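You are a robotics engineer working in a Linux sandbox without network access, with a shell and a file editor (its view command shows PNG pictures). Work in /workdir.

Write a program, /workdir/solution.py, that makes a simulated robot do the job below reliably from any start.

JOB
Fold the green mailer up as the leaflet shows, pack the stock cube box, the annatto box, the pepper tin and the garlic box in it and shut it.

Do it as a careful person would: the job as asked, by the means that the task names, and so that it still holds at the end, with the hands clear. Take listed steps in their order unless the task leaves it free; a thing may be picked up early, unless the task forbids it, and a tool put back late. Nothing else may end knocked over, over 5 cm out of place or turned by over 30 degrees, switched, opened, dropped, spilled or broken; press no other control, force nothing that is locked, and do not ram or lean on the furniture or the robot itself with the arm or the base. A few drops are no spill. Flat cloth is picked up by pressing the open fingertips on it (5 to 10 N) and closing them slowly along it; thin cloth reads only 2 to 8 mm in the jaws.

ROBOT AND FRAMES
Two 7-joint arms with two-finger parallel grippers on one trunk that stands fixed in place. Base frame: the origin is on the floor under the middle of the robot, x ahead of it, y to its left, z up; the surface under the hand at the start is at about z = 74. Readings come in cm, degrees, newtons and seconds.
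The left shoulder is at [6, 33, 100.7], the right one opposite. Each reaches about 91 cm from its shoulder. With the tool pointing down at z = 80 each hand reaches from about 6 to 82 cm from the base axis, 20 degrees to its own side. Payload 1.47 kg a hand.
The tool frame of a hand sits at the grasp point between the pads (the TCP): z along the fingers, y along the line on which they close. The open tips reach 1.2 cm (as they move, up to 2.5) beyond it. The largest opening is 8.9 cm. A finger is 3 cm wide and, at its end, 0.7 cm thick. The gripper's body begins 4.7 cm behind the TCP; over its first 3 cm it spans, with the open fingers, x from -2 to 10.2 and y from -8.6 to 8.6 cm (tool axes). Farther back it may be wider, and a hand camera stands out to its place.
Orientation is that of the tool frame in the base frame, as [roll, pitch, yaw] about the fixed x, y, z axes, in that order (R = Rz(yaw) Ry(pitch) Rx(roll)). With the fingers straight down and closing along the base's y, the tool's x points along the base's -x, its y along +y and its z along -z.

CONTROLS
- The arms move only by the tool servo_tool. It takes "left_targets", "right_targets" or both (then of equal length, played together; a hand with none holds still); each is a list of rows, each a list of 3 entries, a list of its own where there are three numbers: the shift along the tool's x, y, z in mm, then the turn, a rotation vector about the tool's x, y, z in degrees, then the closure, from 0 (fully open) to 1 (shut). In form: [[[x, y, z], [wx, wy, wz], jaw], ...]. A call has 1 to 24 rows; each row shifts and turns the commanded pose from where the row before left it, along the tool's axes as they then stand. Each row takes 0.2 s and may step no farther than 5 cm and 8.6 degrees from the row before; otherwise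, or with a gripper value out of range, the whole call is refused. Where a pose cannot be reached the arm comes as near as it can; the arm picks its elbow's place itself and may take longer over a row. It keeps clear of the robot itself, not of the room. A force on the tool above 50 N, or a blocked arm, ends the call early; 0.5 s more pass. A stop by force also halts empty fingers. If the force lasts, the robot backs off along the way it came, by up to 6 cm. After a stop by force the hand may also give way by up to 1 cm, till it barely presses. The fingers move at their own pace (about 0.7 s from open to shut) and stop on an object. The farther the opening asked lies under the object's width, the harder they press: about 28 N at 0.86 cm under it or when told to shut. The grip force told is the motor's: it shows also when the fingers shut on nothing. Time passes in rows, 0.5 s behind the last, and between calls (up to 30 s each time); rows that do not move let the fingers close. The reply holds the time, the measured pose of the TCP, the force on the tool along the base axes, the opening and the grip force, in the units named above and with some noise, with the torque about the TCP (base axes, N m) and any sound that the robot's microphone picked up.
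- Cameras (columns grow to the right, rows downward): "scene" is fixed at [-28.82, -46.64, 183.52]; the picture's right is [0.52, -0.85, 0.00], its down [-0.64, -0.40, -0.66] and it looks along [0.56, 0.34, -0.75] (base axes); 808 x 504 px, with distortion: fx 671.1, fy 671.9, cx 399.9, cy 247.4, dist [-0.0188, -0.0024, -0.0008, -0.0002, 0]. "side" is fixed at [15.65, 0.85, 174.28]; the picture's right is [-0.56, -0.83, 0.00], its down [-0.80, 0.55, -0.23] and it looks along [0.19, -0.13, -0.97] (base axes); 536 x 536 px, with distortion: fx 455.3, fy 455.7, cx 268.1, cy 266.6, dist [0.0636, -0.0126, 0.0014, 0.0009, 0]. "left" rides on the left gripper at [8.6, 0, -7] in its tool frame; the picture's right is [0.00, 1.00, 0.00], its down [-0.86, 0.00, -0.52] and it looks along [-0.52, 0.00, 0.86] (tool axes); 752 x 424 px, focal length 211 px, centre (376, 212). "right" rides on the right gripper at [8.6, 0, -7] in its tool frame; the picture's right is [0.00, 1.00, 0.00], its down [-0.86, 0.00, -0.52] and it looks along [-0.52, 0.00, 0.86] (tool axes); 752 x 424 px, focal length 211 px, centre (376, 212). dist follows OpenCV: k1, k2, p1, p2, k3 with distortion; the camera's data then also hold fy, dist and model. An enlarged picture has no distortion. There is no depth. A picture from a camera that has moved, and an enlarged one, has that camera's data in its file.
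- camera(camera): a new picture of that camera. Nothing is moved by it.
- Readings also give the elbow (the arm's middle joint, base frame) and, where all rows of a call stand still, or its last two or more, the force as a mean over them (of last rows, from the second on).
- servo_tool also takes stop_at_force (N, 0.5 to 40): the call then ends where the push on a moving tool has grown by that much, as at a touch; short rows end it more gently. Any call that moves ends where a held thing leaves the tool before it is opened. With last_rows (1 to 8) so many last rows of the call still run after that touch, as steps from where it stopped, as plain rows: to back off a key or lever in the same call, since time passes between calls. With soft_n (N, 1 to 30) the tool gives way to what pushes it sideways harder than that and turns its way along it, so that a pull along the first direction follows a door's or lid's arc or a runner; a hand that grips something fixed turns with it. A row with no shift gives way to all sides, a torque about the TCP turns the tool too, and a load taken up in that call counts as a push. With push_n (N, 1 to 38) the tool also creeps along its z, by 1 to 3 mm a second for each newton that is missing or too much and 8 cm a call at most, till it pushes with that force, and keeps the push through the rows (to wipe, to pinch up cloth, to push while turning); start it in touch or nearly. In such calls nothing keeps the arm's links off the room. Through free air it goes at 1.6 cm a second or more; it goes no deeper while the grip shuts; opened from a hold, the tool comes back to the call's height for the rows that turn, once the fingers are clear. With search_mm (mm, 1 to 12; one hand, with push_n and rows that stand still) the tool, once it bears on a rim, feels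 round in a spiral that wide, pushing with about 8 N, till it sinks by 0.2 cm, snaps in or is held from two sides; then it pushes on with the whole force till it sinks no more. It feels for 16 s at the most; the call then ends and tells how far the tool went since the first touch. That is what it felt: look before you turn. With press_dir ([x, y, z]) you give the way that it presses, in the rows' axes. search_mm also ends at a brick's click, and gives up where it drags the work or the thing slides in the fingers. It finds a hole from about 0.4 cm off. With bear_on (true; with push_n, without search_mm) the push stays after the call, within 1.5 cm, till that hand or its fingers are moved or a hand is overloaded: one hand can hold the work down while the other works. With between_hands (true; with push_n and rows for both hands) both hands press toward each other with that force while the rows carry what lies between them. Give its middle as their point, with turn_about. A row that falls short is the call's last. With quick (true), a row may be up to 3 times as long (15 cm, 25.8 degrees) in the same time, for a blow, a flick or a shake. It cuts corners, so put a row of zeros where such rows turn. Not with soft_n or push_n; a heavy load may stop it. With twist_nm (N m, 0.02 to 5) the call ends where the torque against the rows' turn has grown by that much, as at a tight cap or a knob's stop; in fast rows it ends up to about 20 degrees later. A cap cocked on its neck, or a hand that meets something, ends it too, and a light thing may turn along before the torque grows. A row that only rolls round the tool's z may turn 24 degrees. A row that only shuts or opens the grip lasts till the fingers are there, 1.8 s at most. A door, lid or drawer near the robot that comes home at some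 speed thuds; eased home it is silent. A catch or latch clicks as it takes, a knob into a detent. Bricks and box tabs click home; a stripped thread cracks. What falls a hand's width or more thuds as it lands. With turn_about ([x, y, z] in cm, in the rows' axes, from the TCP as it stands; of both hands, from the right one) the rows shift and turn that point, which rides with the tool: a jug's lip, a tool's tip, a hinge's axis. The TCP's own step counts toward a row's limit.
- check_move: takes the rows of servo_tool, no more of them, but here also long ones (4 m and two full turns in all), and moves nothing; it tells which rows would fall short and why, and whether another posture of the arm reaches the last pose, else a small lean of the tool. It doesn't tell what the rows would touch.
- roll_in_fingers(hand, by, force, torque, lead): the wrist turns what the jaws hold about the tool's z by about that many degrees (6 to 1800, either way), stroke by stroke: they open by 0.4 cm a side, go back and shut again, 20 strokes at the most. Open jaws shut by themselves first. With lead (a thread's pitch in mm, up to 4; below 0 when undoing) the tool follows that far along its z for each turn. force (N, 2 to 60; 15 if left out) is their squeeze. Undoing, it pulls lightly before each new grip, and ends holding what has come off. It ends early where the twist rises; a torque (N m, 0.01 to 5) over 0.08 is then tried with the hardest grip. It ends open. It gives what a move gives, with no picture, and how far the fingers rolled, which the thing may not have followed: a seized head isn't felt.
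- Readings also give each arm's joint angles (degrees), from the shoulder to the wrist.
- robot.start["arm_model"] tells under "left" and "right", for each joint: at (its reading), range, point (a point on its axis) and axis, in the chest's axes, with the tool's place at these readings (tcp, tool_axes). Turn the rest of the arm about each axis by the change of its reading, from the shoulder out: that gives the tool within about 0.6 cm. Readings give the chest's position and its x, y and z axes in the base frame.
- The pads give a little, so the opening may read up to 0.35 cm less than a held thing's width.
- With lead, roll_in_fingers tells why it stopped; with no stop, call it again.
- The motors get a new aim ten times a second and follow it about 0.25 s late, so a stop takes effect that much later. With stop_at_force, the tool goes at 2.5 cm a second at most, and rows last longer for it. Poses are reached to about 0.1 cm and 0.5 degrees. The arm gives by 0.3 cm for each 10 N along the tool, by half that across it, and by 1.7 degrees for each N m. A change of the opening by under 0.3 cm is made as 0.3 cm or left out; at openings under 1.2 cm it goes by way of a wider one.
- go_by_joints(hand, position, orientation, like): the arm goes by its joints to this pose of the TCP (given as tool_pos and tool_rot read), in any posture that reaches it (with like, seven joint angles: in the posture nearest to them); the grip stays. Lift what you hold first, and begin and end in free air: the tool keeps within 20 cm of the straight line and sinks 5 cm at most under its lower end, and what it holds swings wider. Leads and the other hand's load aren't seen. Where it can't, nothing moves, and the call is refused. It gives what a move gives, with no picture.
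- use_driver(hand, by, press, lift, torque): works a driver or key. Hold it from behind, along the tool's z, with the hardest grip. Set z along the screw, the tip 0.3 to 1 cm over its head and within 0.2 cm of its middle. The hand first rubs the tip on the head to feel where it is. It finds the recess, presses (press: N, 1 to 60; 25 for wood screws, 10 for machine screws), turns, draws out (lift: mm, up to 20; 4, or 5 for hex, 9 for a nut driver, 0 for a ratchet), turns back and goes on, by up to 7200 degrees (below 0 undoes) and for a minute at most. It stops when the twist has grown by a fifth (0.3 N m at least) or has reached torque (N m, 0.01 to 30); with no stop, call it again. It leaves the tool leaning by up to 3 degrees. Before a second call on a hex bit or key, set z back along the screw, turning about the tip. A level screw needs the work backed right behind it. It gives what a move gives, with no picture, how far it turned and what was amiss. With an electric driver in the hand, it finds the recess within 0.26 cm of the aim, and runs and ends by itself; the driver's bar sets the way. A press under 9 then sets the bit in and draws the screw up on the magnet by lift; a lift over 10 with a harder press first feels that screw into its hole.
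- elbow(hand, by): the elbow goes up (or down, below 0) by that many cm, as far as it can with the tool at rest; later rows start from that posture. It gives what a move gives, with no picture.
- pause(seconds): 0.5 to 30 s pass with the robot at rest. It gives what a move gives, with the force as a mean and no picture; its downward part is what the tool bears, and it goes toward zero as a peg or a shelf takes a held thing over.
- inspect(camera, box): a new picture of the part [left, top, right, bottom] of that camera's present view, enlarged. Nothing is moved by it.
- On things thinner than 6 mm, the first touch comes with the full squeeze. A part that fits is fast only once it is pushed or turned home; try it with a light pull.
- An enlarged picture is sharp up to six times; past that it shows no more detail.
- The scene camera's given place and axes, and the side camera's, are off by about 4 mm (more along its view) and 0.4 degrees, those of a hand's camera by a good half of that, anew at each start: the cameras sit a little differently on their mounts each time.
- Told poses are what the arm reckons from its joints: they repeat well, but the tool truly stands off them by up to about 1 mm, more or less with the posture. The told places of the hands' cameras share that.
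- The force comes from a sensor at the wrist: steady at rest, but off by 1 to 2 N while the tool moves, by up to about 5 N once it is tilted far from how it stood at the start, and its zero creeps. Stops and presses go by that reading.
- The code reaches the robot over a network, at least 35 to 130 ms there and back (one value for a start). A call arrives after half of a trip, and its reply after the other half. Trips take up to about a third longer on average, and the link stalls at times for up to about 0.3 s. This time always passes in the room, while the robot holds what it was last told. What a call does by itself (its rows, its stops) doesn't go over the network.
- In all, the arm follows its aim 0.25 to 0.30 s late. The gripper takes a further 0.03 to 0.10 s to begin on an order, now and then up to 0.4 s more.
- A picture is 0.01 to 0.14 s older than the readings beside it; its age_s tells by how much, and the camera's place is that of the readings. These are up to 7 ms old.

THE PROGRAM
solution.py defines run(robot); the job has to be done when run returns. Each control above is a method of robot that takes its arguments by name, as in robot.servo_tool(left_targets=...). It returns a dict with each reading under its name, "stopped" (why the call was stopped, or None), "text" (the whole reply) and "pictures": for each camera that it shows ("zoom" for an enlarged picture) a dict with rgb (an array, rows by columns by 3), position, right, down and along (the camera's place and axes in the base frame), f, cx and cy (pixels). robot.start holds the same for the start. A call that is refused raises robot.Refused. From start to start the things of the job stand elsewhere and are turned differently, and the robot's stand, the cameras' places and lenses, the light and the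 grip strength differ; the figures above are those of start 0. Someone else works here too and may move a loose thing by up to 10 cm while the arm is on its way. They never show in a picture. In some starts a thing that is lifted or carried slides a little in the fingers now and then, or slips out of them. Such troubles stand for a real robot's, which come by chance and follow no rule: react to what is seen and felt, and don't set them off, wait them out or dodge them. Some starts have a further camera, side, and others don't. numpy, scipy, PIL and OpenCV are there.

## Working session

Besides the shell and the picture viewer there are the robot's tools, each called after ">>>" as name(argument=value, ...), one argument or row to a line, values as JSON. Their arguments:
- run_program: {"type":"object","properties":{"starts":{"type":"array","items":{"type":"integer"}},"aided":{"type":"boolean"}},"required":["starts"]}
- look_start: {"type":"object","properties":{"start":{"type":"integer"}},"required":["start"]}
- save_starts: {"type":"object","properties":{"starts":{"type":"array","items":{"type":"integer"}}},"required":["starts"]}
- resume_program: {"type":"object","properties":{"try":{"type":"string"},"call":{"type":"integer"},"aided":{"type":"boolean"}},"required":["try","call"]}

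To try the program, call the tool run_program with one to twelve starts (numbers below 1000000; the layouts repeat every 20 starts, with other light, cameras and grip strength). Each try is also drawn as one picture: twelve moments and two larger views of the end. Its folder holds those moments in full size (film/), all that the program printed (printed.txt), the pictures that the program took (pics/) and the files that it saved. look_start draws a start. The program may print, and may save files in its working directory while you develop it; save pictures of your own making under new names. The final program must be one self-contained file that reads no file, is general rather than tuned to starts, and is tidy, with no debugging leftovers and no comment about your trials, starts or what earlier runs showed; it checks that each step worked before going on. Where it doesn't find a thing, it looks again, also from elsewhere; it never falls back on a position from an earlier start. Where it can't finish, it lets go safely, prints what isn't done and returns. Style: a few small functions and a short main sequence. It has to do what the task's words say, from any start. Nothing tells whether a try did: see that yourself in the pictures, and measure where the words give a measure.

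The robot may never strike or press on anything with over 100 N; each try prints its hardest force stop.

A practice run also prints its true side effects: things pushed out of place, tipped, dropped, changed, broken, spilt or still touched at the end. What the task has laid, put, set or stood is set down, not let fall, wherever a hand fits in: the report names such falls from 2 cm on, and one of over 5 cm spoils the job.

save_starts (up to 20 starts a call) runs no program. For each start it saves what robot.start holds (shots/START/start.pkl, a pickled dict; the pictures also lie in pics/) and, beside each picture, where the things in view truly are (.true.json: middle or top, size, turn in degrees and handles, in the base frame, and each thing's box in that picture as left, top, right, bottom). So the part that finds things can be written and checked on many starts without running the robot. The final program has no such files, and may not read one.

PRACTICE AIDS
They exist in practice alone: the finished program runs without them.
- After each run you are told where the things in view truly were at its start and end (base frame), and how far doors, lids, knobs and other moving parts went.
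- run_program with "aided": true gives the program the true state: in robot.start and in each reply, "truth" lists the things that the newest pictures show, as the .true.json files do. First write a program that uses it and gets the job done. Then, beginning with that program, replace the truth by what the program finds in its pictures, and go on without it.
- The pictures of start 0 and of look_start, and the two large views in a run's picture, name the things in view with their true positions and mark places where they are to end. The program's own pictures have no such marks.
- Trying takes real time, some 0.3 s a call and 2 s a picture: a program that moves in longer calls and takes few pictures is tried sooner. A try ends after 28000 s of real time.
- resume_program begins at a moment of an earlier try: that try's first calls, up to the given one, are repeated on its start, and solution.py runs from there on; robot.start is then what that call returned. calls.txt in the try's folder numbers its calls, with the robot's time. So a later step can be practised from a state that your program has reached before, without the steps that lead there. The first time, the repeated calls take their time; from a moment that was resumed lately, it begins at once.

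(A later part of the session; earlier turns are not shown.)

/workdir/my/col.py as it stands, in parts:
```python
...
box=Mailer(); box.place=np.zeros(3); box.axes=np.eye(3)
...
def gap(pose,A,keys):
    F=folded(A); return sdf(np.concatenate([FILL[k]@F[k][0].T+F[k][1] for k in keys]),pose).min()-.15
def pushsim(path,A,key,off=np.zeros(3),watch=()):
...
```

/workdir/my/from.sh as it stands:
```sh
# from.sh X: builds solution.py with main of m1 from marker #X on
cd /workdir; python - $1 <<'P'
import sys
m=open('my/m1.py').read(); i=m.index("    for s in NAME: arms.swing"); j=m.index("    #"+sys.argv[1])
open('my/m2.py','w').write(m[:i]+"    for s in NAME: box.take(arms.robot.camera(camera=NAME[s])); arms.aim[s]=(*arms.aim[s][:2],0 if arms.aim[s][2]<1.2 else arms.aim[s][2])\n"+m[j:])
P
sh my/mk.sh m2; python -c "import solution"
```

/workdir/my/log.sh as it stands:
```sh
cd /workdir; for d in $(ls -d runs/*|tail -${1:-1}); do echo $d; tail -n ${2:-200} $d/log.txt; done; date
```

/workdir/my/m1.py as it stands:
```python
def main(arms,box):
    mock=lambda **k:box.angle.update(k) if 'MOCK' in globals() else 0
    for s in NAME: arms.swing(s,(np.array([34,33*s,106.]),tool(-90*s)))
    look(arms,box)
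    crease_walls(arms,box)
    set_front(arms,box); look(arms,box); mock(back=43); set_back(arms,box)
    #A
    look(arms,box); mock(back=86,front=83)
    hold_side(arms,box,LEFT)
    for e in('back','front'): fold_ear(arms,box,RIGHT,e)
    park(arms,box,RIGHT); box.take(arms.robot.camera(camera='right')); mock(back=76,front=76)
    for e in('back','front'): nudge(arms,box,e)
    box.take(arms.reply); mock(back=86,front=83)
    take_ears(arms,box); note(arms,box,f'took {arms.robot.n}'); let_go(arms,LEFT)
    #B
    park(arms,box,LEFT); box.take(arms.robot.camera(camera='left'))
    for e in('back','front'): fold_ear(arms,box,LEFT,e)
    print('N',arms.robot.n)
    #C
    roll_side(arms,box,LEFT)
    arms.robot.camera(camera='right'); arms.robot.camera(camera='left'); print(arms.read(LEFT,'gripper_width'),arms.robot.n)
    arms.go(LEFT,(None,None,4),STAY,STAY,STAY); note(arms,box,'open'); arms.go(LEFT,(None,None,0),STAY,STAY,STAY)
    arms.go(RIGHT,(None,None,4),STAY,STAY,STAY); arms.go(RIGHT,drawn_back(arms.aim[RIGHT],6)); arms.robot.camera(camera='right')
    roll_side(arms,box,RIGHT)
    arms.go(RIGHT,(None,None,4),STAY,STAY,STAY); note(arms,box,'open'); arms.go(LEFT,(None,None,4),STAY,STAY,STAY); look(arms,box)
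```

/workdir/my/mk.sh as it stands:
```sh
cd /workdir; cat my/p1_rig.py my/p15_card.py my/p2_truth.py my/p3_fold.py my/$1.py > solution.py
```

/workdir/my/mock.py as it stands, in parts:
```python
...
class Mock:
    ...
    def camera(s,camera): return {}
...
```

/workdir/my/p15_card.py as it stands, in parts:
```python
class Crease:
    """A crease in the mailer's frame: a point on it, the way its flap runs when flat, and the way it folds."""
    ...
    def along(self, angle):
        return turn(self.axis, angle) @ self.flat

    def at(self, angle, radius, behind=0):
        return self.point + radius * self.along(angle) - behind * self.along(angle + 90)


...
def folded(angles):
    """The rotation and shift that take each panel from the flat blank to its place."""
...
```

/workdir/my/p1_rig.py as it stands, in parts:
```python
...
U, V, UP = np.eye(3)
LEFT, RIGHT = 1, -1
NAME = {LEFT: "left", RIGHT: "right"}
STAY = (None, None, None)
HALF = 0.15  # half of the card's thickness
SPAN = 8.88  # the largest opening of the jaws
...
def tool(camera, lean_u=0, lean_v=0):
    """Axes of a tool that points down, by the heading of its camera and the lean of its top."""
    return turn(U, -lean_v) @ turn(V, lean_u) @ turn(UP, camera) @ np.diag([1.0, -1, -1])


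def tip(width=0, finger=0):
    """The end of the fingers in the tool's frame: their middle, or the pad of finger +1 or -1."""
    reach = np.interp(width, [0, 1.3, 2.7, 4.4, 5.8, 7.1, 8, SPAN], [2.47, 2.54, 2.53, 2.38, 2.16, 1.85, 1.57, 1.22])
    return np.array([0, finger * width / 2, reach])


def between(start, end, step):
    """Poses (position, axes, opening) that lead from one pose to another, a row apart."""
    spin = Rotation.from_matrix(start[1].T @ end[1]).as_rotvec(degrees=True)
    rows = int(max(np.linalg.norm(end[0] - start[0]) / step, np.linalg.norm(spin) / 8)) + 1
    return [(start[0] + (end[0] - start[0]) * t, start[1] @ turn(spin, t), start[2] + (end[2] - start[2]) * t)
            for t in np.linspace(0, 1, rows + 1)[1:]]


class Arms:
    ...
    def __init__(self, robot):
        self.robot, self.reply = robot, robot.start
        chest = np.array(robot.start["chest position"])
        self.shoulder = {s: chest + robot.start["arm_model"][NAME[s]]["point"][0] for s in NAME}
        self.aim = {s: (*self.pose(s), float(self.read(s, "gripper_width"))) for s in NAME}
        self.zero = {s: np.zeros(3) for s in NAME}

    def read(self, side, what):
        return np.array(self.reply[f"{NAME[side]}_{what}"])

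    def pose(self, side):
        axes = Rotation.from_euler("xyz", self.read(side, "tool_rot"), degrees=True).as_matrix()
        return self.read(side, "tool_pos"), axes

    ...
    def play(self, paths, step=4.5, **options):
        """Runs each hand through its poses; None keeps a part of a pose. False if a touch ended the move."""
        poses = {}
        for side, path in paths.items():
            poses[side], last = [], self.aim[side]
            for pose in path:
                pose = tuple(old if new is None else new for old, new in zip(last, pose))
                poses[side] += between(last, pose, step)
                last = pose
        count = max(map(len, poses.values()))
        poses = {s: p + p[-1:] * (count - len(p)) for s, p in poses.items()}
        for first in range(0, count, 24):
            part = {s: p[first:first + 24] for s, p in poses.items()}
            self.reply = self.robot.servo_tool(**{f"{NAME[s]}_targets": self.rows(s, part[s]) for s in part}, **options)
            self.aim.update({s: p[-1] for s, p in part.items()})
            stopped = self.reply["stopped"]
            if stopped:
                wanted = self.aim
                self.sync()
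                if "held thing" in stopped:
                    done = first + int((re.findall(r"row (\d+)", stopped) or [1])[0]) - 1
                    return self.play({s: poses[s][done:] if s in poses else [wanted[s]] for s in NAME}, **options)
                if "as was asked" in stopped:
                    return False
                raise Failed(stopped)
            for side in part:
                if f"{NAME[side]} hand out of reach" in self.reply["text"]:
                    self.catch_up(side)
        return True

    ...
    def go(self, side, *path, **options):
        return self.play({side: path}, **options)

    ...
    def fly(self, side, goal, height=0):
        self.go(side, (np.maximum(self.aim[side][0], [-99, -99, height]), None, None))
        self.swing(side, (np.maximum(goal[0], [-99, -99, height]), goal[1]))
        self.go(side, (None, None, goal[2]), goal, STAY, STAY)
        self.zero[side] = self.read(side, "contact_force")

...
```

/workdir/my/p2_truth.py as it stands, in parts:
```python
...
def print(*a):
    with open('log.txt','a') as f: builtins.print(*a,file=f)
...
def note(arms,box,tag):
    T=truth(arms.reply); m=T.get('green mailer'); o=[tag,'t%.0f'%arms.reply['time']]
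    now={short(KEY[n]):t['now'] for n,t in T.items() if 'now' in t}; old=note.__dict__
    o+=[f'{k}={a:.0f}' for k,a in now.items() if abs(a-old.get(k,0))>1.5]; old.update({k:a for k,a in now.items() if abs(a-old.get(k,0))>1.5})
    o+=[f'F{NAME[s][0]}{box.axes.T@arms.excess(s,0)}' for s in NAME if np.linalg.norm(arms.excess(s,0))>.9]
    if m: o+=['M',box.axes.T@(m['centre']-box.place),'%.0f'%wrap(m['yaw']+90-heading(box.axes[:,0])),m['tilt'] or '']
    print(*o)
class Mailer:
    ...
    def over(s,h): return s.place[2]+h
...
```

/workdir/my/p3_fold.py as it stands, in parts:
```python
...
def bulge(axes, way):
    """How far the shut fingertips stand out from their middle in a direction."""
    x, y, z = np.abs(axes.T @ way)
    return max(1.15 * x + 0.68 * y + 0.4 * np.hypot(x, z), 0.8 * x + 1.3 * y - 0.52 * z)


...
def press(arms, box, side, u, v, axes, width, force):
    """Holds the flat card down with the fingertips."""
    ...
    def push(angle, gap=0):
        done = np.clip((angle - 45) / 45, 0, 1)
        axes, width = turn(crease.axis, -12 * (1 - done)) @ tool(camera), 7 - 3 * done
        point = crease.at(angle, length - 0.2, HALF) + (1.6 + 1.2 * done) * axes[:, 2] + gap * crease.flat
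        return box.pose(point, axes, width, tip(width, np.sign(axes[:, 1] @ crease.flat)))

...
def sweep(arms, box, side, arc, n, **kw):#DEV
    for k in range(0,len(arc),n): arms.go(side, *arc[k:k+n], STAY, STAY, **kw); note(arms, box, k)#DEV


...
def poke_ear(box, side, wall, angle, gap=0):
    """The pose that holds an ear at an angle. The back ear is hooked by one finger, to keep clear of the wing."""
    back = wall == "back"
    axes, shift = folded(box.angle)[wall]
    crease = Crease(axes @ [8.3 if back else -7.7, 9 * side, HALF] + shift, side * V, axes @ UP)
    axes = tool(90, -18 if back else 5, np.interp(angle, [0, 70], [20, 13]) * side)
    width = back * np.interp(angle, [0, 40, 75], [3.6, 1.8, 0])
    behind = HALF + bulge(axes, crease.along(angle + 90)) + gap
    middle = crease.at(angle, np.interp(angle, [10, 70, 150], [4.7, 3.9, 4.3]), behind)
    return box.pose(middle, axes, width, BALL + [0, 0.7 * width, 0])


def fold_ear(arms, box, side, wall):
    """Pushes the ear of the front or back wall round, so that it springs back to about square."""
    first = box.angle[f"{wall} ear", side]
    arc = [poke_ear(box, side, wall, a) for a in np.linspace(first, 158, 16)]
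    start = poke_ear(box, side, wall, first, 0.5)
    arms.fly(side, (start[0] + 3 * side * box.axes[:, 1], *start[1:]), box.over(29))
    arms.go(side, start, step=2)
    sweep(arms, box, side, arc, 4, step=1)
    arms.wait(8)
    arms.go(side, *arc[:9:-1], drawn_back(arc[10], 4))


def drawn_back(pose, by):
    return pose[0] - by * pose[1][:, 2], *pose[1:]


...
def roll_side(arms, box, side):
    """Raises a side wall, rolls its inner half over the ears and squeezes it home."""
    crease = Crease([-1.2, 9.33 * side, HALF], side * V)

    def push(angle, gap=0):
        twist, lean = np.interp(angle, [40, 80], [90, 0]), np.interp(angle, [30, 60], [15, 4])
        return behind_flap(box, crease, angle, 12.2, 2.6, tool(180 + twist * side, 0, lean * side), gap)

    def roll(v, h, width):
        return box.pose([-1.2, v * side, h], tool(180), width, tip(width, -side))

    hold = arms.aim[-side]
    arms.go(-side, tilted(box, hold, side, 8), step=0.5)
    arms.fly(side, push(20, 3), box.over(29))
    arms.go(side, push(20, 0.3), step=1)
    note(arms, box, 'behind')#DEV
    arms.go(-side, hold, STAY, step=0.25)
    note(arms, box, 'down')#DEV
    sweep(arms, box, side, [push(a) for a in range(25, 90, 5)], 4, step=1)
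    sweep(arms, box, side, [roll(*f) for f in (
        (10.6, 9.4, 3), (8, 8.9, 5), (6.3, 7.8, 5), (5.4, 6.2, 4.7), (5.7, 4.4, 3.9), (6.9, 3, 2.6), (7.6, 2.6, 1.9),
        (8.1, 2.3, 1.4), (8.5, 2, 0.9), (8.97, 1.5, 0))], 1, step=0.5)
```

```bash
sh /workdir/my/log.sh
```

```text
runs/045_start0
LOOK 8 t192 [34.4  6.5] -6 front=83 back=88 Lbe=-12 Rbe=-12
0 t211 Rbe=13 Lbe=-12 front=83 back=94 Fl[-1.7  0.3 23.1] Fr[ 0.8 -0.3  0.3] M [0.  0.  0.1] 0 
4 t213 Lo=2 Rbe=32 Ro=-3 Rw=7 Fl[-3.1  4.4 24.8] Fr[  3.5 -14.9   4.9] M [0.1 0.4 0.5] 1 2
  STOP 20 in row 6 (right hand): the held thing left the tool; the commanded 
8 t217 Ro=-1 Rbe=74 Rw=53 Fl[-1.8  6.3 29.5] Fr[ 0.5 -1.3 -1.1] M [0.2 2.8 0.4] 2 2
12 t219 Rbe=122 Lo=-0 Rw=100 back=72 Fl[-2.1  7.4 29.6] Fr[-0.4 -1.6  1.6] M [0.2 2.8 0.1] 2 
0 t241 back=75 Fl[-1.5  6.8 29. ] M [0.2 2.7 0.1] 2 
4 t243 Rbe=72 Fl[-1.4  6.8 28.9] M [0.2 2.7 0.1] 2 
8 t244 Fl[-1.5  6.8 28.7] M [0.2 2.7 0.1] 2 
12 t246 Fl[-1.5  6.6 28.7] M [0.2 2.7 0.1] 2 
0 t268 tuck=6 back=93 Lw=-2 lid=5 Fl[-1.7  5.9 27.7] Fr[ 3.  -0.8 -1.1] M [-0.1 -0.1  0.2] 0 
0 t276 tuck=2 back=88 lid=2 Fl[-0.4  5.5 27.6] M [-0.1 -0.1  0.1] -1 
0 t283 front=99 Fl[-0.2  5.1 27.2] Fr[-1.2  0.1 -0.6] M [-0.1 -0.1  0.1] 0 
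0 t290 front=83 Fl[-0.1  4.9 27. ] M [-0.1 -0.1  0.1] 0 
took 53 t298 Ro=0 Lbe=-10 back=68 Fl[-0.4  4.8 25.1] M [0.2 0.  0.1] 0 
  STOP 54 in row 4 (left hand): the held thing left the tool; the commanded p
0 t314 back=72 Fl[ 2.7  0.4 -6.4] M [ 0.5 -2.1  0.2] 1 
4 t316 Fl[ 2.6  0.2 -6.3] M [ 0.5 -2.1  0.2] 1 
8 t318 Fl[ 2.8  0.2 -6.3] M [ 0.5 -2.1  0.2] 1 
12 t320 Fl[ 2.7  0.4 -6.3] M [ 0.5 -2.1  0.2] 1 
0 t339 M [ 0.5 -2.1  0.2] 1 
4 t341 M [ 0.5 -2.1  0.2] 1 
8 t343 M [ 0.5 -2.1  0.2] 1 
12 t345 Rw=57 M [ 0.5 -2.1  0.2] 1 
N 78
  STOP 82 in row 9 (left hand): the force on the tool passed its limit at 50 
Traceback (most recent call last):
<run_path>.Failed: stopped in row 9 (left hand): the force on the tool passed its limit at 50 N (the readings are from after the stop); the commanded pose is now the measured one
 [array([  -2.,   -3.,   -6.,  160.,   28.,   31., -128.]), array([  43.,   10.,    6.,  146.,   -4.,   14., -123.])]
fail t365 Fl[-0.9  0.4  1.7] M [ 0.5 -2.1  0.2] 1 
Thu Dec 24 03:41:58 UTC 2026
```

```bash
cd /workdir
python - <<'E'
s=open('my/p3_fold.py').read()
i=s.index("    crease = Crease(axes @ [8.3 if"); j=s.index("def fold_ear")
s=s[:i]+'''    crease = Crease(axes @ [8.1 if back else -7.2, 9 * side, HALF] + shift, side * V, axes @ UP)
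    axes, width = tool(90, -11 * back, 17 * side), SPAN * back
    behind = HALF + bulge(axes, crease.along(angle + 90)) - 0.35 * back + gap
    middle = crease.at(angle, np.interp(angle, [10, 70, 150], [4.9, 4, 4.2]), behind)
    return box.pose(middle, axes, width, tip(width, 1) + [0, 0.35 * back, -0.4])


'''+s[j:]
open('my/p3_fold.py','w').write(s)
m=open('my/m1.py').read().replace("in('back','front'): fold","in('front','back'): fold"); open('my/m1.py','w').write(m)
E
sh my/mk.sh m1;cat > my/t.py <<'E'
exec(open('/workdir/my/col.py').read())
for side,wall,real in((1,'back',96),(-1,'back',96),(-1,'back',82),(1,'front',88)):
    for off in([0,0,0],[.4,.4*side,0],[-.4,-.4*side,0]):
        A={'back':88,'front':76,('back ear',side):-11,('front ear',side):88*(wall=='back')}; box.angle.update(A); f=A.get((wall+' ear',side),0)
        arc=[poke_ear(box,side,wall,a) for a in np.linspace(f,158,16)]; st=poke_ear(box,side,wall,f,.5); top=(st[0]+3*side*V,*st[1:])
        path=[(top[0]+20*UP,*top[1:]),top,st]+arc+arc[:9:-1]+[drawn_back(arc[10],4)]; path.append((path[-1][0]+15*UP,*path[-1][1:]))
        if real>90: path=path[4:14]
        print(side,wall,*pushsim(path,{**A,'back':real},(wall+' ear',side),np.array(off),['lid',('wing',side),'front','back',('front ear' if wall=='back' else 'back ear',side),('outer',side)]))
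E
python my/t.py
```

```text
1 back [1, 13, 27, 41, 55, 68, 82, 96, 108] {'Lw': (-0.1, 6), 'Lo': (-0.0, 0)}
1 back [-4, 6, 18, 32, 45, 58, 74, 89, 103] {'Lo': (0.0, 0), 'Lw': (-0.2, 7)}
1 back [8, 21, 36, 51, 64, 77, 89, 101, 111] {'Lw': (-0.0, 6), 'Lo': (-0.0, 0)}
-1 back [1, 13, 27, 41, 54, 68, 81, 96, 107] {'Rw': (-0.1, 6), 'Ro': (-0.0, 0)}
-1 back [-4, 6, 18, 32, 44, 59, 73, 89, 103] {'Ro': (0.0, 0), 'Rw': (-0.2, 7)}
-1 back [8, 21, 37, 51, 64, 76, 88, 101, 111] {'Rw': (-0.0, 6), 'Ro': (0.0, 0)}
-1 back [-11, -11, -8, 6, 17, 28, 39, 50, 61, 72, 83, 95, 105, 114, 124, 134, 143, 153, 153, 143, 135, 125, 115, 105, 87, 87] {'Ro': (-0.1, 1), 'Rw': (0.2, 1), 'front': (-0.6, 17), 'Rfe': (0.1, 17)}
-1 back [-11, -11, -11, -1, 10, 21, 32, 43, 53, 64, 77, 89, 100, 111, 123, 134, 146, 157, 157, 147, 135, 123, 111, 101, 89, 89] {'Ro': (-0.1, 1), 'front': (-0.7, 18), 'Rfe': (-0.1, 16)}
-1 back [-11, -9, -1, 14, 25, 36, 47, 58, 69, 79, 89, 99, 108, 115, 119, 130, 141, 151, 151, 141, 131, 119, 115, 109, 85, 85] {'Ro': (-0.1, 1), 'Rw': (0.0, 1), 'front': (-0.3, 17), 'Rfe': (0.3, 19)}
1 front [0, 2, 8, 15, 24, 32, 42, 53, 63, 73, 84, 95, 105, 116, 126, 137, 147, 157, 157, 147, 137, 127, 117, 105, 89, 89] {}
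1 front [0, 4, 10, 16, 24, 33, 42, 52, 60, 71, 80, 89, 99, 109, 119, 130, 141, 151, 151, 141, 131, 119, 109, 99, 85, 85] {}
1 front [0, 0, 4, 13, 22, 32, 42, 53, 66, 77, 89, 102, 113, 122, 133, 143, 153, 164, 164, 154, 144, 134, 122, 114, 94, 94] {}
```

```bash
cd /workdir; cat > my/t.py <<'E'
exec(open('/workdir/my/col.py').read())
import itertools
A={'back':88,'front':80}; ax,sh=folded(A)['back']; res=[]
for hh,w,lu,lv in itertools.product((8.1,8.6),(7.5,8.88),(-8,-11,-14,-17),(12,16,20,24)):
    g=[];fl=9
    for side in NAME:
        cr=Crease(ax@[hh,9*side,HALF]+sh,side*V,ax@UP); R=tool(90,lu,lv*side)
        for a in(-11,20,45,60,75,90,105):
            P=box.pose(cr.at(a,np.interp(a,[10,70,150],[4.9,4.4,4.3]),HALF+bulge(R,cr.along(a+90))-.35),R,w,tip(w,1)+[0,.35,-.4])
            g.append((min(gap(P,{'back':b,'lid':2},[('wing',side),'lid']) for b in((88,95) if a<80 else (90,))),a))
        fl=min(fl,gap(P,A,[('outer',side),'floor']))
    if fl>.25: res.append((round(min(g)[0],2),min(g)[1],round(fl,2),hh,w,lu,lv))
for r in sorted(res)[::-1][:14]: print(*r)
E
python my/t.py
```

```text
1.14 -11 0.78 8.1 7.5 -17 24
1.01 -11 1.77 8.1 8.88 -14 24
1.0 -11 1.76 8.1 8.88 -17 24
0.96 -11 1.79 8.1 8.88 -11 24
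0.94 -11 2.09 8.6 8.88 -17 24
0.94 -11 0.85 8.6 7.5 -17 24
0.93 -11 2.27 8.6 8.88 -14 24
0.85 60 2.29 8.6 8.88 -11 24
0.85 -11 0.94 8.1 7.5 -14 24
0.77 -11 1.14 8.6 7.5 -14 24
0.49 -11 0.95 8.1 7.5 -14 20
0.49 -11 0.78 8.1 7.5 -17 20
0.48 -11 0.86 8.6 7.5 -17 20
0.47 -11 1.16 8.6 7.5 -14 20
```

```bash
cd /workdir; python - <<'E'
s=open('my/p3_fold.py').read()
s=s.replace("[8.1 if back","[8.6 if back").replace('''    axes, width = tool(90, -11 * back, 17 * side), SPAN * back
''','''    lean = (np.interp(angle, [20, 70], [-9, -15]), np.interp(angle, [60, 120], [23, 12])) if back else (0, 12)
    axes, width = tool(90, lean[0], lean[1] * side), SPAN * back
''').replace("[4.9, 4, 4.2]","[4.7, 4.2, 4.2]")
open('my/p3_fold.py','w').write(s)
E
sh my/mk.sh m1; python my/mock.py 0 2 4 9 12 18 19 | grep -v crease_w; sh my/from.sh A
```

```text
fold_ear:r hands 0:0 2:1 9:1 12:0 18:0 19:1|arms 0:1|rhand-arm 2:0 9:0 19:0|rJ1 12:34|rik 12:10
fold_ear/fly:l lJ4 0:1 4:6 12:1
fold_ear:l lJ4 0:2 4:3 12:1|arms 4:0
roll_side/fly:l lJ4 0:1 4:5 12:1
roll_side:l lJ7 0:3 2:1 9:2 12:2 18:0 19:2|lJ4 4:3
look/park:r rJ1 2:30
fold_ear/fly:r rJ4 12:1
roll_side/fly:r rJ4 12:2
hold_side/press:l lJ7 18:4
nudge/fly:r rik 18:31 19:21
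nudge:r rik 18:20 19:8
set_back/fly:l lik 19:6
time 341.2000000000002
```

>>> resume_program(
  try="040_start0",
  call=89,
  aided=true,
)

```text
start 0: the program ran to its end; ended at 369 s after 81 calls; force stops 1, the hardest at 50 N; side effects: mailer right front ear is still touched; mailer right back ear is still touched; picture: runs/046_start0/film.png
truly, at the start (base frame, cm): green mailer middle [34.1, 6.5, 74.1], turned -96.0 degrees; stock cube box middle [48.9, -22.3, 75.8], turned 162.0 degrees; green mailer inside top [34.5, 6.5, 74.3], turned -96.0 degrees; annatto box middle [47.1, -29.1, 75.8], turned 155.0 degrees; pepper tin middle [43.8, -35.3, 75.8], turned 161.0 degrees; garlic box middle [42.0, -42.1, 75.8], turned 157.0 degrees; green mailer right lid wing middle [49.4, -5.4, 74.1], turned to 0.0 degrees (shut 90.0, open 0.0); green mailer right back ear middle [41.0, -5.6, 74.1], turned to 0.0 degrees (shut 90.0, open 0.0); green mailer lid middle [50.4, 4.8, 74.1], turned to -0.0 degrees (shut 90.0, open 0.0); green mailer back wall middle [42.4, 5.7, 74.1], turned to -0.0 degrees (shut 90.0, open 0.0); seasoning board middle [45.2, -32.9, 75.6], turned 159.0 degrees; green mailer tuck flap middle [58.2, 4.0, 74.1], turned to -0.0 degrees (shut 90.0, open 0.0); green mailer right outer wall middle [32.8, -5.6, 74.1], turned to -0.0 degrees (shut 90.0, open 0.0); green mailer right wall top middle [32.5, -8.9, 74.1], turned to 0.0 degrees (shut 90.0, open 0.0); green mailer left lid wing middle [51.6, 15.1, 74.1], turned to 0.0 degrees (shut 90.0, open 0.0); green mailer right inner wall middle [32.2, -12.0, 74.1], turned to 0.0 degrees (shut 90.0, open 0.0)
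truly, at the end (base frame, cm): green mailer middle [34.4, 6.4, 75.4], turned -96.0 degrees; stock cube box middle [48.9, -22.3, 75.8], turned 162.0 degrees; green mailer inside top [34.8, 6.3, 75.6], turned -96.0 degrees; annatto box middle [47.1, -29.1, 75.8], turned 155.0 degrees; pepper tin middle [43.8, -35.3, 75.8], turned 161.0 degrees; garlic box middle [42.0, -42.1, 75.8], turned 157.0 degrees; green mailer right front ear middle [30.1, -2.5, 77.2], turned to 89.9 degrees (shut 90.0, open 0.0); green mailer right back ear middle [36.6, -3.2, 77.1], turned to 89.9 degrees (shut 90.0, open 0.0); green mailer right outer wall middle [33.1, -5.7, 74.2], turned to 7.4 degrees (shut 90.0, open 0.0); green mailer right wall top middle [32.8, -8.9, 74.2], turned to 1.0 degrees (shut 90.0, open 0.0); green mailer left inner wall middle [36.3, 24.8, 77.9], turned to -0.0 degrees (shut 90.0, open 0.0); green mailer right inner wall middle [32.4, -12.1, 74.2], turned to 0.2 degrees (shut 90.0, open 0.0); green mailer right lid wing middle [39.0, -5.9, 85.0], turned to 0.4 degrees (shut 90.0, open 0.0); green mailer left wall top middle [36.0, 21.6, 77.5], turned to 0.5 degrees (shut 90.0, open 0.0); green mailer front wall middle [28.6, 6.6, 78.3], turned to 83.1 degrees (shut 90.0, open 0.0); green mailer back wall middle [39.9, 5.4, 78.3], turned to 87.3 degrees (shut 90.0, open 0.0)
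truly, parts that move: green mailer right lid wing turns from 90 (shut) to 0 (open) degrees: 0 at the start, 0 to 0.5 on the way, 0.4 at the end; green mailer right back ear turns from 90 (shut) to 0 (open) degrees: 0 at the start, -11.8 to 152.2 on the way, 89.9 at the end; green mailer lid turns from 90 (shut) to 0 (open) degrees: -0 at the start, -0 to 5.9 on the way, 1.2 at the end; green mailer back wall turns from 90 (shut) to 0 (open) degrees: -0 at the start, -0 to 87.5 on the way, 87.3 at the end; green mailer tuck flap turns from 90 (shut) to 0 (open) degrees: -0 at the start, -0 to 4.1 on the way, 1.4 at the end; green mailer right outer wall turns from 90 (shut) to 0 (open) degrees: -0 at the start, -0 to 7.6 on the way, 7.4 at the end; green mailer right wall top turns from 90 (shut) to 0 (open) degrees: 0 at the start, -0.3 to 1.3 on the way, 1 at the end; green mailer left lid wing turns from 90 (shut) to 0 (open) degrees: 0 at the start, -4.3 to 0.4 on the way, -1.3 at the end
```

```bash
sh /workdir/my/log.sh
```

```text
runs/046_start0
LOOK 8 t192 [34.4  6.5] -6 front=83 back=88 Lbe=-12 Rbe=-12
0 t210 Rfe=28 Lbe=-12 Rbe=-12 front=88 back=87 Fl[-2.3  0.8 22. ] Fr[-0.7 -0.7 -0.6] M [0.  0.  0.1] 0 
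4 t211 Rfe=71 Fl[-2.   0.7 22. ] Fr[-0.2 -1.  -0.3] M [0.  0.  0.1] 0 
8 t213 Rfe=115 front=85 Fl[-2.   0.6 21.9] Fr[ 0.5 -0.9  0.2] M [0.  0.  0.1] 0 
12 t215 Rfe=154 front=77 Fl[-2.   0.7 21.9] M [0.  0.  0.1] 0 
0 t236 Rbe=10 Rfe=91 back=92 Fl[-0.9  0.1 21.1] M [0.  0.  0.1] 0 
4 t238 Rbe=60 Fl[-1.   0.5 21.2] Fr[ 1.7 -3.3  2.1] M [-0.1 -0.   0.1] 0 
8 t240 Rbe=117 back=87 Fl[-1.3  0.7 21.4] M [-0.2 -0.   0.1] 0 
12 t242 Rbe=152 front=84 back=77 Fl[-0.6  0.7 21.1] Fr[-3.2 -1.4  0.3] M [-0.1  0.1  0.1] 0 
0 t268 tuck=4 Lw=-4 lid=6 back=93 Fl[-1.4  1.4 21.1] Fr[ 2.5 -0.8 -0.6] M [ 0.  -0.1  0.2] 0 
0 t277 tuck=2 Lw=-1 back=88 lid=2 Fl[-0.4  1.  21.3] M [ 0.  -0.1  0.1] 0 
0 t285 front=92 Rbe=90 Fl[-0.3  0.9 21.1] Fr[-3.2 -0.1 -0.3] M [ 0.  -0.1  0.1] 0 
0 t292 front=83 Fl[-0.2  0.9 21.1] M [ 0.1 -0.1  0.1] 0 
took 52 t300 Fl[-0.2  0.8 21. ] M [0.  0.  0.1] 0 
  STOP 53 in row 5 (left hand): the held thing left the tool; the commanded p
0 t317 Lfe=21 Rfe=89 Fl[-0.8  0.7 -0.9] Fr[ 1.2 -0.5  0.3] M [ 0.4 -0.1  0.2] -2 
4 t319 Lfe=68 Fl[-0.9  0.9  0. ] Fr[ 0.9 -1.   0.1] M [ 0.4 -0.1  0.2] -3 
8 t321 Lfe=116 M [ 0.1 -0.1  0.2] 0 
12 t322 Lfe=156 M [-0.1 -0.   0.2] 0 
0 t342 Lbe=13 Lfe=93 M [-0.2 -0.   0.2] 1 
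4 t344 Rfe=91 Lbe=68 Fl[0.9 1.1 0.4] Fr[-1.2 -0.9  0.2] M [-0.3 -0.1  0.2] 2 
8 t345 Lbe=117 Fr[-0.1 -0.9  0.1] M [ 0.  -0.1  0.2] 0 
12 t348 Lbe=156 M [ 0.1 -0.1  0.2] -1 
N 77
  STOP 81 in row 9 (left hand): the force on the tool passed its limit at 50 
Traceback (most recent call last):
<run_path>.Failed: stopped in row 9 (left hand): the force on the tool passed its limit at 50 N (the readings are from after the stop); the commanded pose is now the measured one
 [array([   0.,   -3.,   -3.,  160.,   31.,   29., -126.]), array([  43.,    6.,    4.,  151.,   -2.,   13., -124.])]
fail t369 Ro=7 Fl[-1.   0.6  1.5] M [ 0.  -0.1  1.4] 0 8
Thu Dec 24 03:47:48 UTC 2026
```

```bash
cd /workdir
python - <<'E'
s=open('my/p3_fold.py').read()
s=s.replace('''    arms.fly(side, push(20, 3), box.over(29))
''','''    arms.fly(side, moved(push(20), 2.3 * side * box.axes[:, 1]), box.over(29))
''').replace("(start[0] + 3 * side * box.axes[:, 1], *start[1:])","moved(start, 3 * side * box.axes[:, 1])")
s=s.replace('''def drawn_back(pose, by):
    return pose[0] - by * pose[1][:, 2], *pose[1:]''','''def drawn_back(pose, by):
    return moved(pose, -by * pose[1][:, 2])''')
open('my/p3_fold.py','w').write(s)
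s=open('my/p1_rig.py').read()
s=s.replace('''        self.go(side, (None, None, goal[2]), goal, STAY, STAY)
''','''        self.go(side, (None, None, goal[2]), moved(goal, 7 * UP))
        self.go(side, goal, STAY, STAY, step=0.8)
''').replace('''def between(''','''def moved(pose, by):
    return pose[0] + by, *pose[1:]


def between(''')
open('my/p1_rig.py','w').write(s)
E
sh my/from.sh C
```

```text
(no output)
```

>>> resume_program(
  try="046_start0",
  call=77,
  aided=true,
)

```text
start 0: the program ran to its end; ended at 159 s after 3 calls; force stops 1, the hardest at 56 N; side effects: mailer back is still touched; mailer right inner is still touched; picture: runs/047_start0/film.png
truly, at the start (base frame, cm): green mailer middle [34.1, 6.5, 74.1], turned -96.0 degrees; stock cube box middle [48.9, -22.3, 75.8], turned 162.0 degrees; green mailer inside top [34.5, 6.5, 74.3], turned -96.0 degrees; annatto box middle [47.1, -29.1, 75.8], turned 155.0 degrees; pepper tin middle [43.8, -35.3, 75.8], turned 161.0 degrees; garlic box middle [42.0, -42.1, 75.8], turned 157.0 degrees; green mailer right lid wing middle [49.4, -5.4, 74.1], turned to 0.0 degrees (shut 90.0, open 0.0); green mailer right back ear middle [41.0, -5.6, 74.1], turned to 0.0 degrees (shut 90.0, open 0.0); green mailer lid middle [50.4, 4.8, 74.1], turned to -0.0 degrees (shut 90.0, open 0.0); green mailer back wall middle [42.4, 5.7, 74.1], turned to -0.0 degrees (shut 90.0, open 0.0); seasoning board middle [45.2, -32.9, 75.6], turned 159.0 degrees; green mailer tuck flap middle [58.2, 4.0, 74.1], turned to -0.0 degrees (shut 90.0, open 0.0); green mailer right outer wall middle [32.8, -5.6, 74.1], turned to -0.0 degrees (shut 90.0, open 0.0); green mailer right wall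 top middle [32.5, -8.9, 74.1], turned to 0.0 degrees (shut 90.0, open 0.0); green mailer left lid wing middle [51.6, 15.1, 74.1], turned to 0.0 degrees (shut 90.0, open 0.0); green mailer right inner wall middle [32.2, -12.0, 74.1], turned to 0.0 degrees (shut 90.0, open 0.0)
truly, at the end (base frame, cm): green mailer middle [34.3, 6.5, 74.1], turned -96.0 degrees; stock cube box middle [48.9, -22.3, 75.8], turned 162.0 degrees; green mailer inside top [34.7, 6.5, 74.3], turned -96.0 degrees; annatto box middle [47.1, -29.1, 75.8], turned 155.0 degrees; pepper tin middle [43.8, -35.3, 75.8], turned 161.0 degrees; garlic box middle [42.0, -42.1, 75.8], turned 157.0 degrees; green mailer right inner wall middle [32.5, -12.0, 74.1], turned to 0.2 degrees (shut 90.0, open 0.0); green mailer back wall middle [37.4, 6.2, 75.9], turned to 142.2 degrees (shut 90.0, open 0.0); green mailer right wall top middle [32.8, -8.9, 74.1], turned to -0.2 degrees (shut 90.0, open 0.0); green mailer lid middle [31.0, 6.9, 80.8], turned to 1.4 degrees (shut 90.0, open 0.0); green mailer right outer wall middle [33.2, -5.7, 74.1], turned to 0.0 degrees (shut 90.0, open 0.0); green mailer front wall middle [28.6, 7.1, 77.0], turned to 83.1 degrees (shut 90.0, open 0.0); green mailer right back ear middle [36.8, -5.1, 76.3], turned to -14.4 degrees (shut 90.0, open 0.0); green mailer right lid wing middle [29.9, -3.4, 80.8], turned to 0.5 degrees (shut 90.0, open 0.0); green mailer right front ear middle [27.5, -4.2, 76.9], turned to -1.0 degrees (shut 90.0, open 0.0); green mailer tuck flap middle [24.7, 7.5, 85.4], turned to 1.4 degrees (shut 90.0, open 0.0)
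truly, parts that move: green mailer right lid wing turns from 90 (shut) to 0 (open) degrees: 0 at the start, 0 to 0.5 on the way, 0.5 at the end; green mailer right back ear turns from 90 (shut) to 0 (open) degrees: 0 at the start, -14.5 to 0.2 on the way, -14.4 at the end; green mailer lid turns from 90 (shut) to 0 (open) degrees: -0 at the start, -0.1 to 14.7 on the way, 1.4 at the end; green mailer back wall turns from 90 (shut) to 0 (open) degrees: -0 at the start, -0 to 143.1 on the way, 142.2 at the end; green mailer tuck flap turns from 90 (shut) to 0 (open) degrees: -0 at the start, -0 to 2.1 on the way, 1.4 at the end; green mailer right outer wall turns from 90 (shut) to 0 (open) degrees: -0 at the start, -0 to 0.8 on the way, 0 at the end; green mailer right wall top turns from 90 (shut) to 0 (open) degrees: 0 at the start, -0.4 to 0 on the way, -0.2 at the end; green mailer left lid wing turns from 90 (shut) to 0 (open) degrees: 0 at the start, 0 to 0.4 on the way, 0.4 at the end
```

```bash
sh /workdir/my/log.sh
```

```text
runs/047_start0
  STOP 3 in row 3 (right hand): the force on the tool passed its limit at 56
Traceback (most recent call last):
<run_path>.Failed: stopped in row 3 (right hand): the force on the tool passed its limit at 56 N (the readings are from after the stop); the commanded pose is now the measured one
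 [array([  8.,   5.,  33., 147.,  40.,  21., -92.]), array([  41.,    2.,  -20.,  161.,   98.,   39., -155.])]
fail t159 back=142 front=83 Rbe=-14 Fl[1.1 0.6 4.2] Fr[-1.2 -4.7 10.7] M [-0.1 -0.   0.1] 0 
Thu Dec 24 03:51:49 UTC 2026
```

```bash
cd /workdir; sed -i 's/python - \$1 <</python - $1 $2 <</; s/m\[:i\]+"    for s in NAME: box.take/m[:i]+"    arms.robot.n="+sys.argv[2]+"\\n    for s in NAME: box.take/' my/from.sh; sh my/from.sh C 166; head -8 my/m2.py; sed -n 165,167p runs/046_start0/calls.txt
```

```text
def main(arms,box):
    mock=lambda **k:box.angle.update(k) if 'MOCK' in globals() else 0
    arms.robot.n=166
    for s in NAME: box.take(arms.robot.camera(camera=NAME[s])); arms.aim[s]=(*arms.aim[s][:2],0 if arms.aim[s][2]<1.2 else arms.aim[s][2])
    #C
    roll_side(arms,box,LEFT)
165 356.1 s pause
166 358.3 s servo_tool
167 359.3 s servo_tool
```

>>> resume_program(
  try="046_start0",
  call=166,
  aided=true,
)

```text
start 0: the program ran to its end; ended at 461 s after 59 calls; force stops 0; side effects: none; picture: runs/048_start0/film.png
truly, at the start (base frame, cm): green mailer middle [34.1, 6.5, 74.1], turned -96.0 degrees; stock cube box middle [48.9, -22.3, 75.8], turned 162.0 degrees; green mailer inside top [34.5, 6.5, 74.3], turned -96.0 degrees; annatto box middle [47.1, -29.1, 75.8], turned 155.0 degrees; pepper tin middle [43.8, -35.3, 75.8], turned 161.0 degrees; garlic box middle [42.0, -42.1, 75.8], turned 157.0 degrees; green mailer right lid wing middle [49.4, -5.4, 74.1], turned to 0.0 degrees (shut 90.0, open 0.0); green mailer right back ear middle [41.0, -5.6, 74.1], turned to 0.0 degrees (shut 90.0, open 0.0); green mailer lid middle [50.4, 4.8, 74.1], turned to -0.0 degrees (shut 90.0, open 0.0); green mailer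 back wall middle [42.4, 5.7, 74.1], turned to -0.0 degrees (shut 90.0, open 0.0); seasoning board middle [45.2, -32.9, 75.6], turned 159.0 degrees; green mailer tuck flap middle [58.2, 4.0, 74.1], turned to -0.0 degrees (shut 90.0, open 0.0); green mailer right outer wall middle [32.8, -5.6, 74.1], turned to -0.0 degrees (shut 90.0, open 0.0); green mailer right wall top middle [32.5, -8.9, 74.1], turned to 0.0 degrees (shut 90.0, open 0.0); green mailer left lid wing middle [51.6, 15.1, 74.1], turned to 0.0 degrees (shut 90.0, open 0.0); green mailer right inner wall middle [32.2, -12.0, 74.1], turned to 0.0 degrees (shut 90.0, open 0.0)
truly, at the end (base frame, cm): green mailer middle [34.8, 6.3, 74.1], turned -93.0 degrees; stock cube box middle [48.9, -22.3, 75.8], turned 162.0 degrees; green mailer inside top [35.2, 6.2, 74.3], turned -93.0 degrees; annatto box middle [47.1, -29.1, 75.8], turned 155.0 degrees; pepper tin middle [43.8, -35.3, 75.8], turned 161.0 degrees; garlic box middle [42.0, -42.1, 75.8], turned 157.0 degrees; green mailer left lid wing middle [41.1, 16.3, 85.3], turned to -1.1 degrees (shut 90.0, open 0.0); green mailer right lid wing middle [40.0, -4.3, 85.3], turned to 0.4 degrees (shut 90.0, open 0.0); green mailer tuck flap middle [40.6, 6.0, 93.0], turned to 1.3 degrees (shut 90.0, open 0.0); green mailer right inner wall middle [34.3, -4.2, 80.9], turned to 37.9 degrees (shut 90.0, open 0.0); green mailer right wall top middle [34.2, -6.6, 79.0], turned to 56.7 degrees (shut 90.0, open 0.0); green mailer left wall top middle [35.3, 15.3, 80.0], turned to 80.0 degrees (shut 90.0, open 0.0); green mailer lid middle [40.5, 6.0, 85.2], turned to 0.9 degrees (shut 90.0, open 0.0); green mailer right front ear middle [31.3, -2.6, 77.0],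 turned to 88.3 degrees (shut 90.0, open 0.0); green mailer left outer wall middle [35.3, 15.6, 77.1], turned to 89.6 degrees (shut 90.0, open 0.0); green mailer left inner wall middle [35.3, 14.9, 77.2], turned to 99.2 degrees (shut 90.0, open 0.0)
truly, parts that move: green mailer right lid wing turns from 90 (shut) to 0 (open) degrees: 0 at the start, 0 to 0.5 on the way, 0.4 at the end; green mailer right back ear turns from 90 (shut) to 0 (open) degrees: 0 at the start, -11.8 to 152.2 on the way, 88.3 at the end; green mailer lid turns from 90 (shut) to 0 (open) degrees: -0 at the start, -0 to 5.9 on the way, 0.9 at the end; green mailer back wall turns from 90 (shut) to 0 (open) degrees: -0 at the start, -0 to 88 on the way, 88 at the end; green mailer tuck flap turns from 90 (shut) to 0 (open) degrees: -0 at the start, -0 to 4.1 on the way, 1.3 at the end; green mailer right outer wall turns from 90 (shut) to 0 (open) degrees: -0 at the start, -0 to 90.5 on the way, 50.8 at the end; green mailer right wall top turns from 90 (shut) to 0 (open) degrees: 0 at the start, -0.3 to 99.4 on the way, 56.7 at the end; green mailer left lid wing turns from 90 (shut) to 0 (open) degrees: 0 at the start, -4.3 to 0.4 on the way, -1.1 at the end
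```

```bash
sh /workdir/my/log.sh
```

```text
runs/048_start0
behind t373 Rfe=90 Rbe=90 Ro=8 front=83 M [-0.2 -0.1  1.4] 1 8
down t374 Li=4 Ro=1 Lt=5 Lo=9 Fr[-0.1 -1.1  0.1] M [-0.1 -0.   0.3] 1 1
0 t376 Li=11 Lt=12 Lo=25 back=87 Fl[0.2 1.7 0.2] Fr[ 0.  -2.  -0.2] M [-0.1 -0.1  0.2] 1 
4 t379 Li=8 Lt=9 Lo=49 Fl[0.6 1.2 0.5] Fr[-0.1 -1.3 -0.2] M [-0.3 -0.1  0.2] 2 
8 t382 Li=6 Lt=6 Lo=73 Lfe=93 Fr[-0.4 -0.9 -0.3] M [-0.3 -0.1  0.2] 2 
12 t383 Lo=79 Fl[0.4 0.9 0.1] Fr[-0.4 -1.2 -0.5] M [-0.3 -0.1  0.2] 2 
0 t384 Lo=86 Fl[0.6 0.8 0.2] Fr[-0.1 -1.  -0.7] M [-0.2 -0.1  0.2] 2 
1 t386 Li=13 Lt=21 Lo=90 Lbe=92 Fl[0.6 2.  0.9] Fr[-0.3 -2.9 -0.1] M [-0.3 -0.1  0.2] 2 
2 t388 Lt=44 Fl[0.8 1.9 1.5] Fr[-0.6 -2.7  0. ] M [-0.3 -0.1  0.2] 2 
3 t390 Lt=71 Li=11 Fl[0.7 1.1 2.2] Fr[-0.1 -1.9 -0.3] M [-0.2 -0.1  0.2] 2 
4 t392 Lt=87 Li=30 Fl[ 0.7 -0.3  4.1] M [-0.2 -0.   0.1] 1 
5 t394 Li=61 Fl[ 0.8 -0.1  3.2] M [-0.2 -0.   0.1] 1 
6 t395 Lt=89 Li=75 Lfe=90 Lbe=91 Fl[-0.1 -0.4  5. ] Fr[-0.2 -0.7 -0.6] M [-0.2 -0.   0.1] 1 
7 t396 Lo=89 Fl[-0.8 -3.4 10.1] Fr[-1.  -0.1 -0.5] M [-0.2 -0.   0.1] 1 
8 t398 Lt=83 Li=83 Fl[-5.2 -1.7 20.9] M [-0.1 -0.   0.1] 1 
9 t399 Li=85 Fl[-11.    0.4  34.1] M [-0.1 -0.   0.1] 1 
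1.68 191
open t402 Lt=70 Li=109 M [-0.1 -0.   0.2] 1 
  HEARD 202 'heard: click, click'
behind t418 Lt=80 Li=100 front=86 Fl[-0.6  0.8 23.2] Fr[-0.  -7.4  1. ] M [ 0.1 -0.2  1.5] 0 8
down t420 Ri=6 Rt=7 Ro=12 Fl[-1.6  0.8 24.3] Fr[ 0.1 -1.1 -0.3] M [ 0.1 -0.3  0.3] 0 1
0 t422 Ri=10 Rt=11 Ro=30 Fl[-1.1  0.7 24. ] Fr[-0.1 -1.2  0. ] M [ 0.1 -0.3  0.3] 0 1
4 t425 Ri=8 Rt=8 Ro=53 Fl[-0.9  0.5 24. ] Fr[ 0.7 -1.1  0.3] M [ 0.1 -0.3  0.2] 0 1
8 t428 Ri=4 Rt=5 Ro=76 Fl[-0.6  0.5 23.7] Fr[-0.5 -1.1  0. ] M [ 0.  -0.3  0.3] 0 1
12 t429 Ro=83 Fl[-0.6  0.3 23.8] Fr[ 0.3 -1.3  0.2] M [ 0.1 -0.3  0.3] 0 1
0 t430 Ro=90 Fl[-0.6  0.1 23.7] Fr[-0.3 -0.9 -0.1] M [ 0.1 -0.3  0.3] 0 1
1 t432 Ri=13 Rt=26 Fl[-0.8  0.5 23.8] Fr[ 0.9 -2.2  0.6] M [ 0.1 -0.3  0.3] 0 1
2 t434 Rt=46 front=88 Fl[-0.5  0.2 23.7] Fr[-0.4 -2.2  1. ] M [ 0.1 -0.3  0.2] 0 
3 t436 Rt=70 Fl[-0.7  0.  23.6] Fr[-0.1 -1.6  1.9] M [ 0.1 -0.3  0.1] 0 
4 t438 Rt=99 Fl[-0.6  0.2 23.5] Fr[ 0.6 -5.   5.5] M [ 0.1 -0.3  0.1] 0 
5 t440 Ri=42 Fl[-0.3  0.5 24.1] Fr[ 0.1 -6.5  7.4] M [ 0.1 -0.3  0.1] 0 
6 t442 Ri=59 Fl[ 0.1  0.4 22.4] Fr[ 0.4 -5.4  6.3] M [ 0.1 -0.3  0.1] 0 
7 t443 Ri=61 Fl[-0.6  0.5 22.5] Fr[-1.2 -6.2 12.9] M [ 0.1 -0.2  0.1] 0 
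8 t444 Rt=96 Ri=65 Fl[-0.2  0.8 22.8] Fr[-2.6 -7.3 18.7] M [ 0.1 -0.2  0.1] 0 
9 t446 Fl[ 0.6  0.9 22.6] Fr[ -5.8 -11.5  30. ] M [ 0.1 -0.2  0.1] 0 
open t448 Rt=86 Ri=58 Ro=88 Fl[-0.4  0.5 23.3] Fr[-0.8  0.7  0.9] M [ 0.1 -0.2  0.1] 0 
LOOK 225 t460 [34.8  6.3] -3 front=88 back=88 Lfe=93 Lbe=92 Lo=90 Lt=80 Li=99 Rfe=88 Rbe=90 Rt=57 Ri=38
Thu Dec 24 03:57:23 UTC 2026
```

```bash
cd /workdir
python - <<'E'
s=open('my/p3_fold.py').read()
i=s.index("    sweep(arms, box, side, [roll(*f)")
s=s[:i]+'''    clicks = arms.clicks
    sweep(arms, box, side, [roll(*f) for f in (
        (10.6, 9.4, 3), (8, 9.6, 5), (5.9, 8.3, 6), (4.9, 6.3, 5.5), (5.3, 3.9, 4.3), (6.6, 2.3, 2.95), (7.3, 2.2, 2.2),
        (7.9, 2.5, 1.5), (8.5, 2.8, 0.8), (8.97, 3.1, 0), (8.3, 3, 1.35), (8.3, 2, 1.35), (8.3, 1.7, 1.35), (8.3, 1.5, 1.35), (8.97, 1.5, 0))], 1, step=0.5)
    arms.go(side, roll(8.1, 1.9, 1.8), roll(8.1, 2.5, 1.8), roll(8.97, 2.5, 0), STAY, STAY, step=0.3)
'''
s=s.replace("range(25, 90, 5)], 4,","range(25, 90, 5)], 14,")
open('my/p3_fold.py','w').write(s)
s=open('my/p1_rig.py').read()
s=s.replace("self.robot, self.reply = robot, robot.start","self.robot, self.reply, self.clicks = robot, robot.start, 0")
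s=s.replace('''            stopped = self.reply["stopped"]
''','''            self.clicks += self.reply["text"].count("click")
            stopped = self.reply["stopped"]
''')
open('my/p1_rig.py','w').write(s)
m=open('my/m1.py').read()
i=m.index("    arms.robot.camera(camera='right'); arms.robot.camera(camera='left')"); j=m.index("    arms.go(RIGHT,(None,None,4)")
m=m[:i]+"    note(arms,box,f'left done {arms.robot.n}')\n    #D\n"+m[j:]
open('my/m1.py','w').write(m)
E
sh my/from.sh C 166
```

```text
(no output)
```

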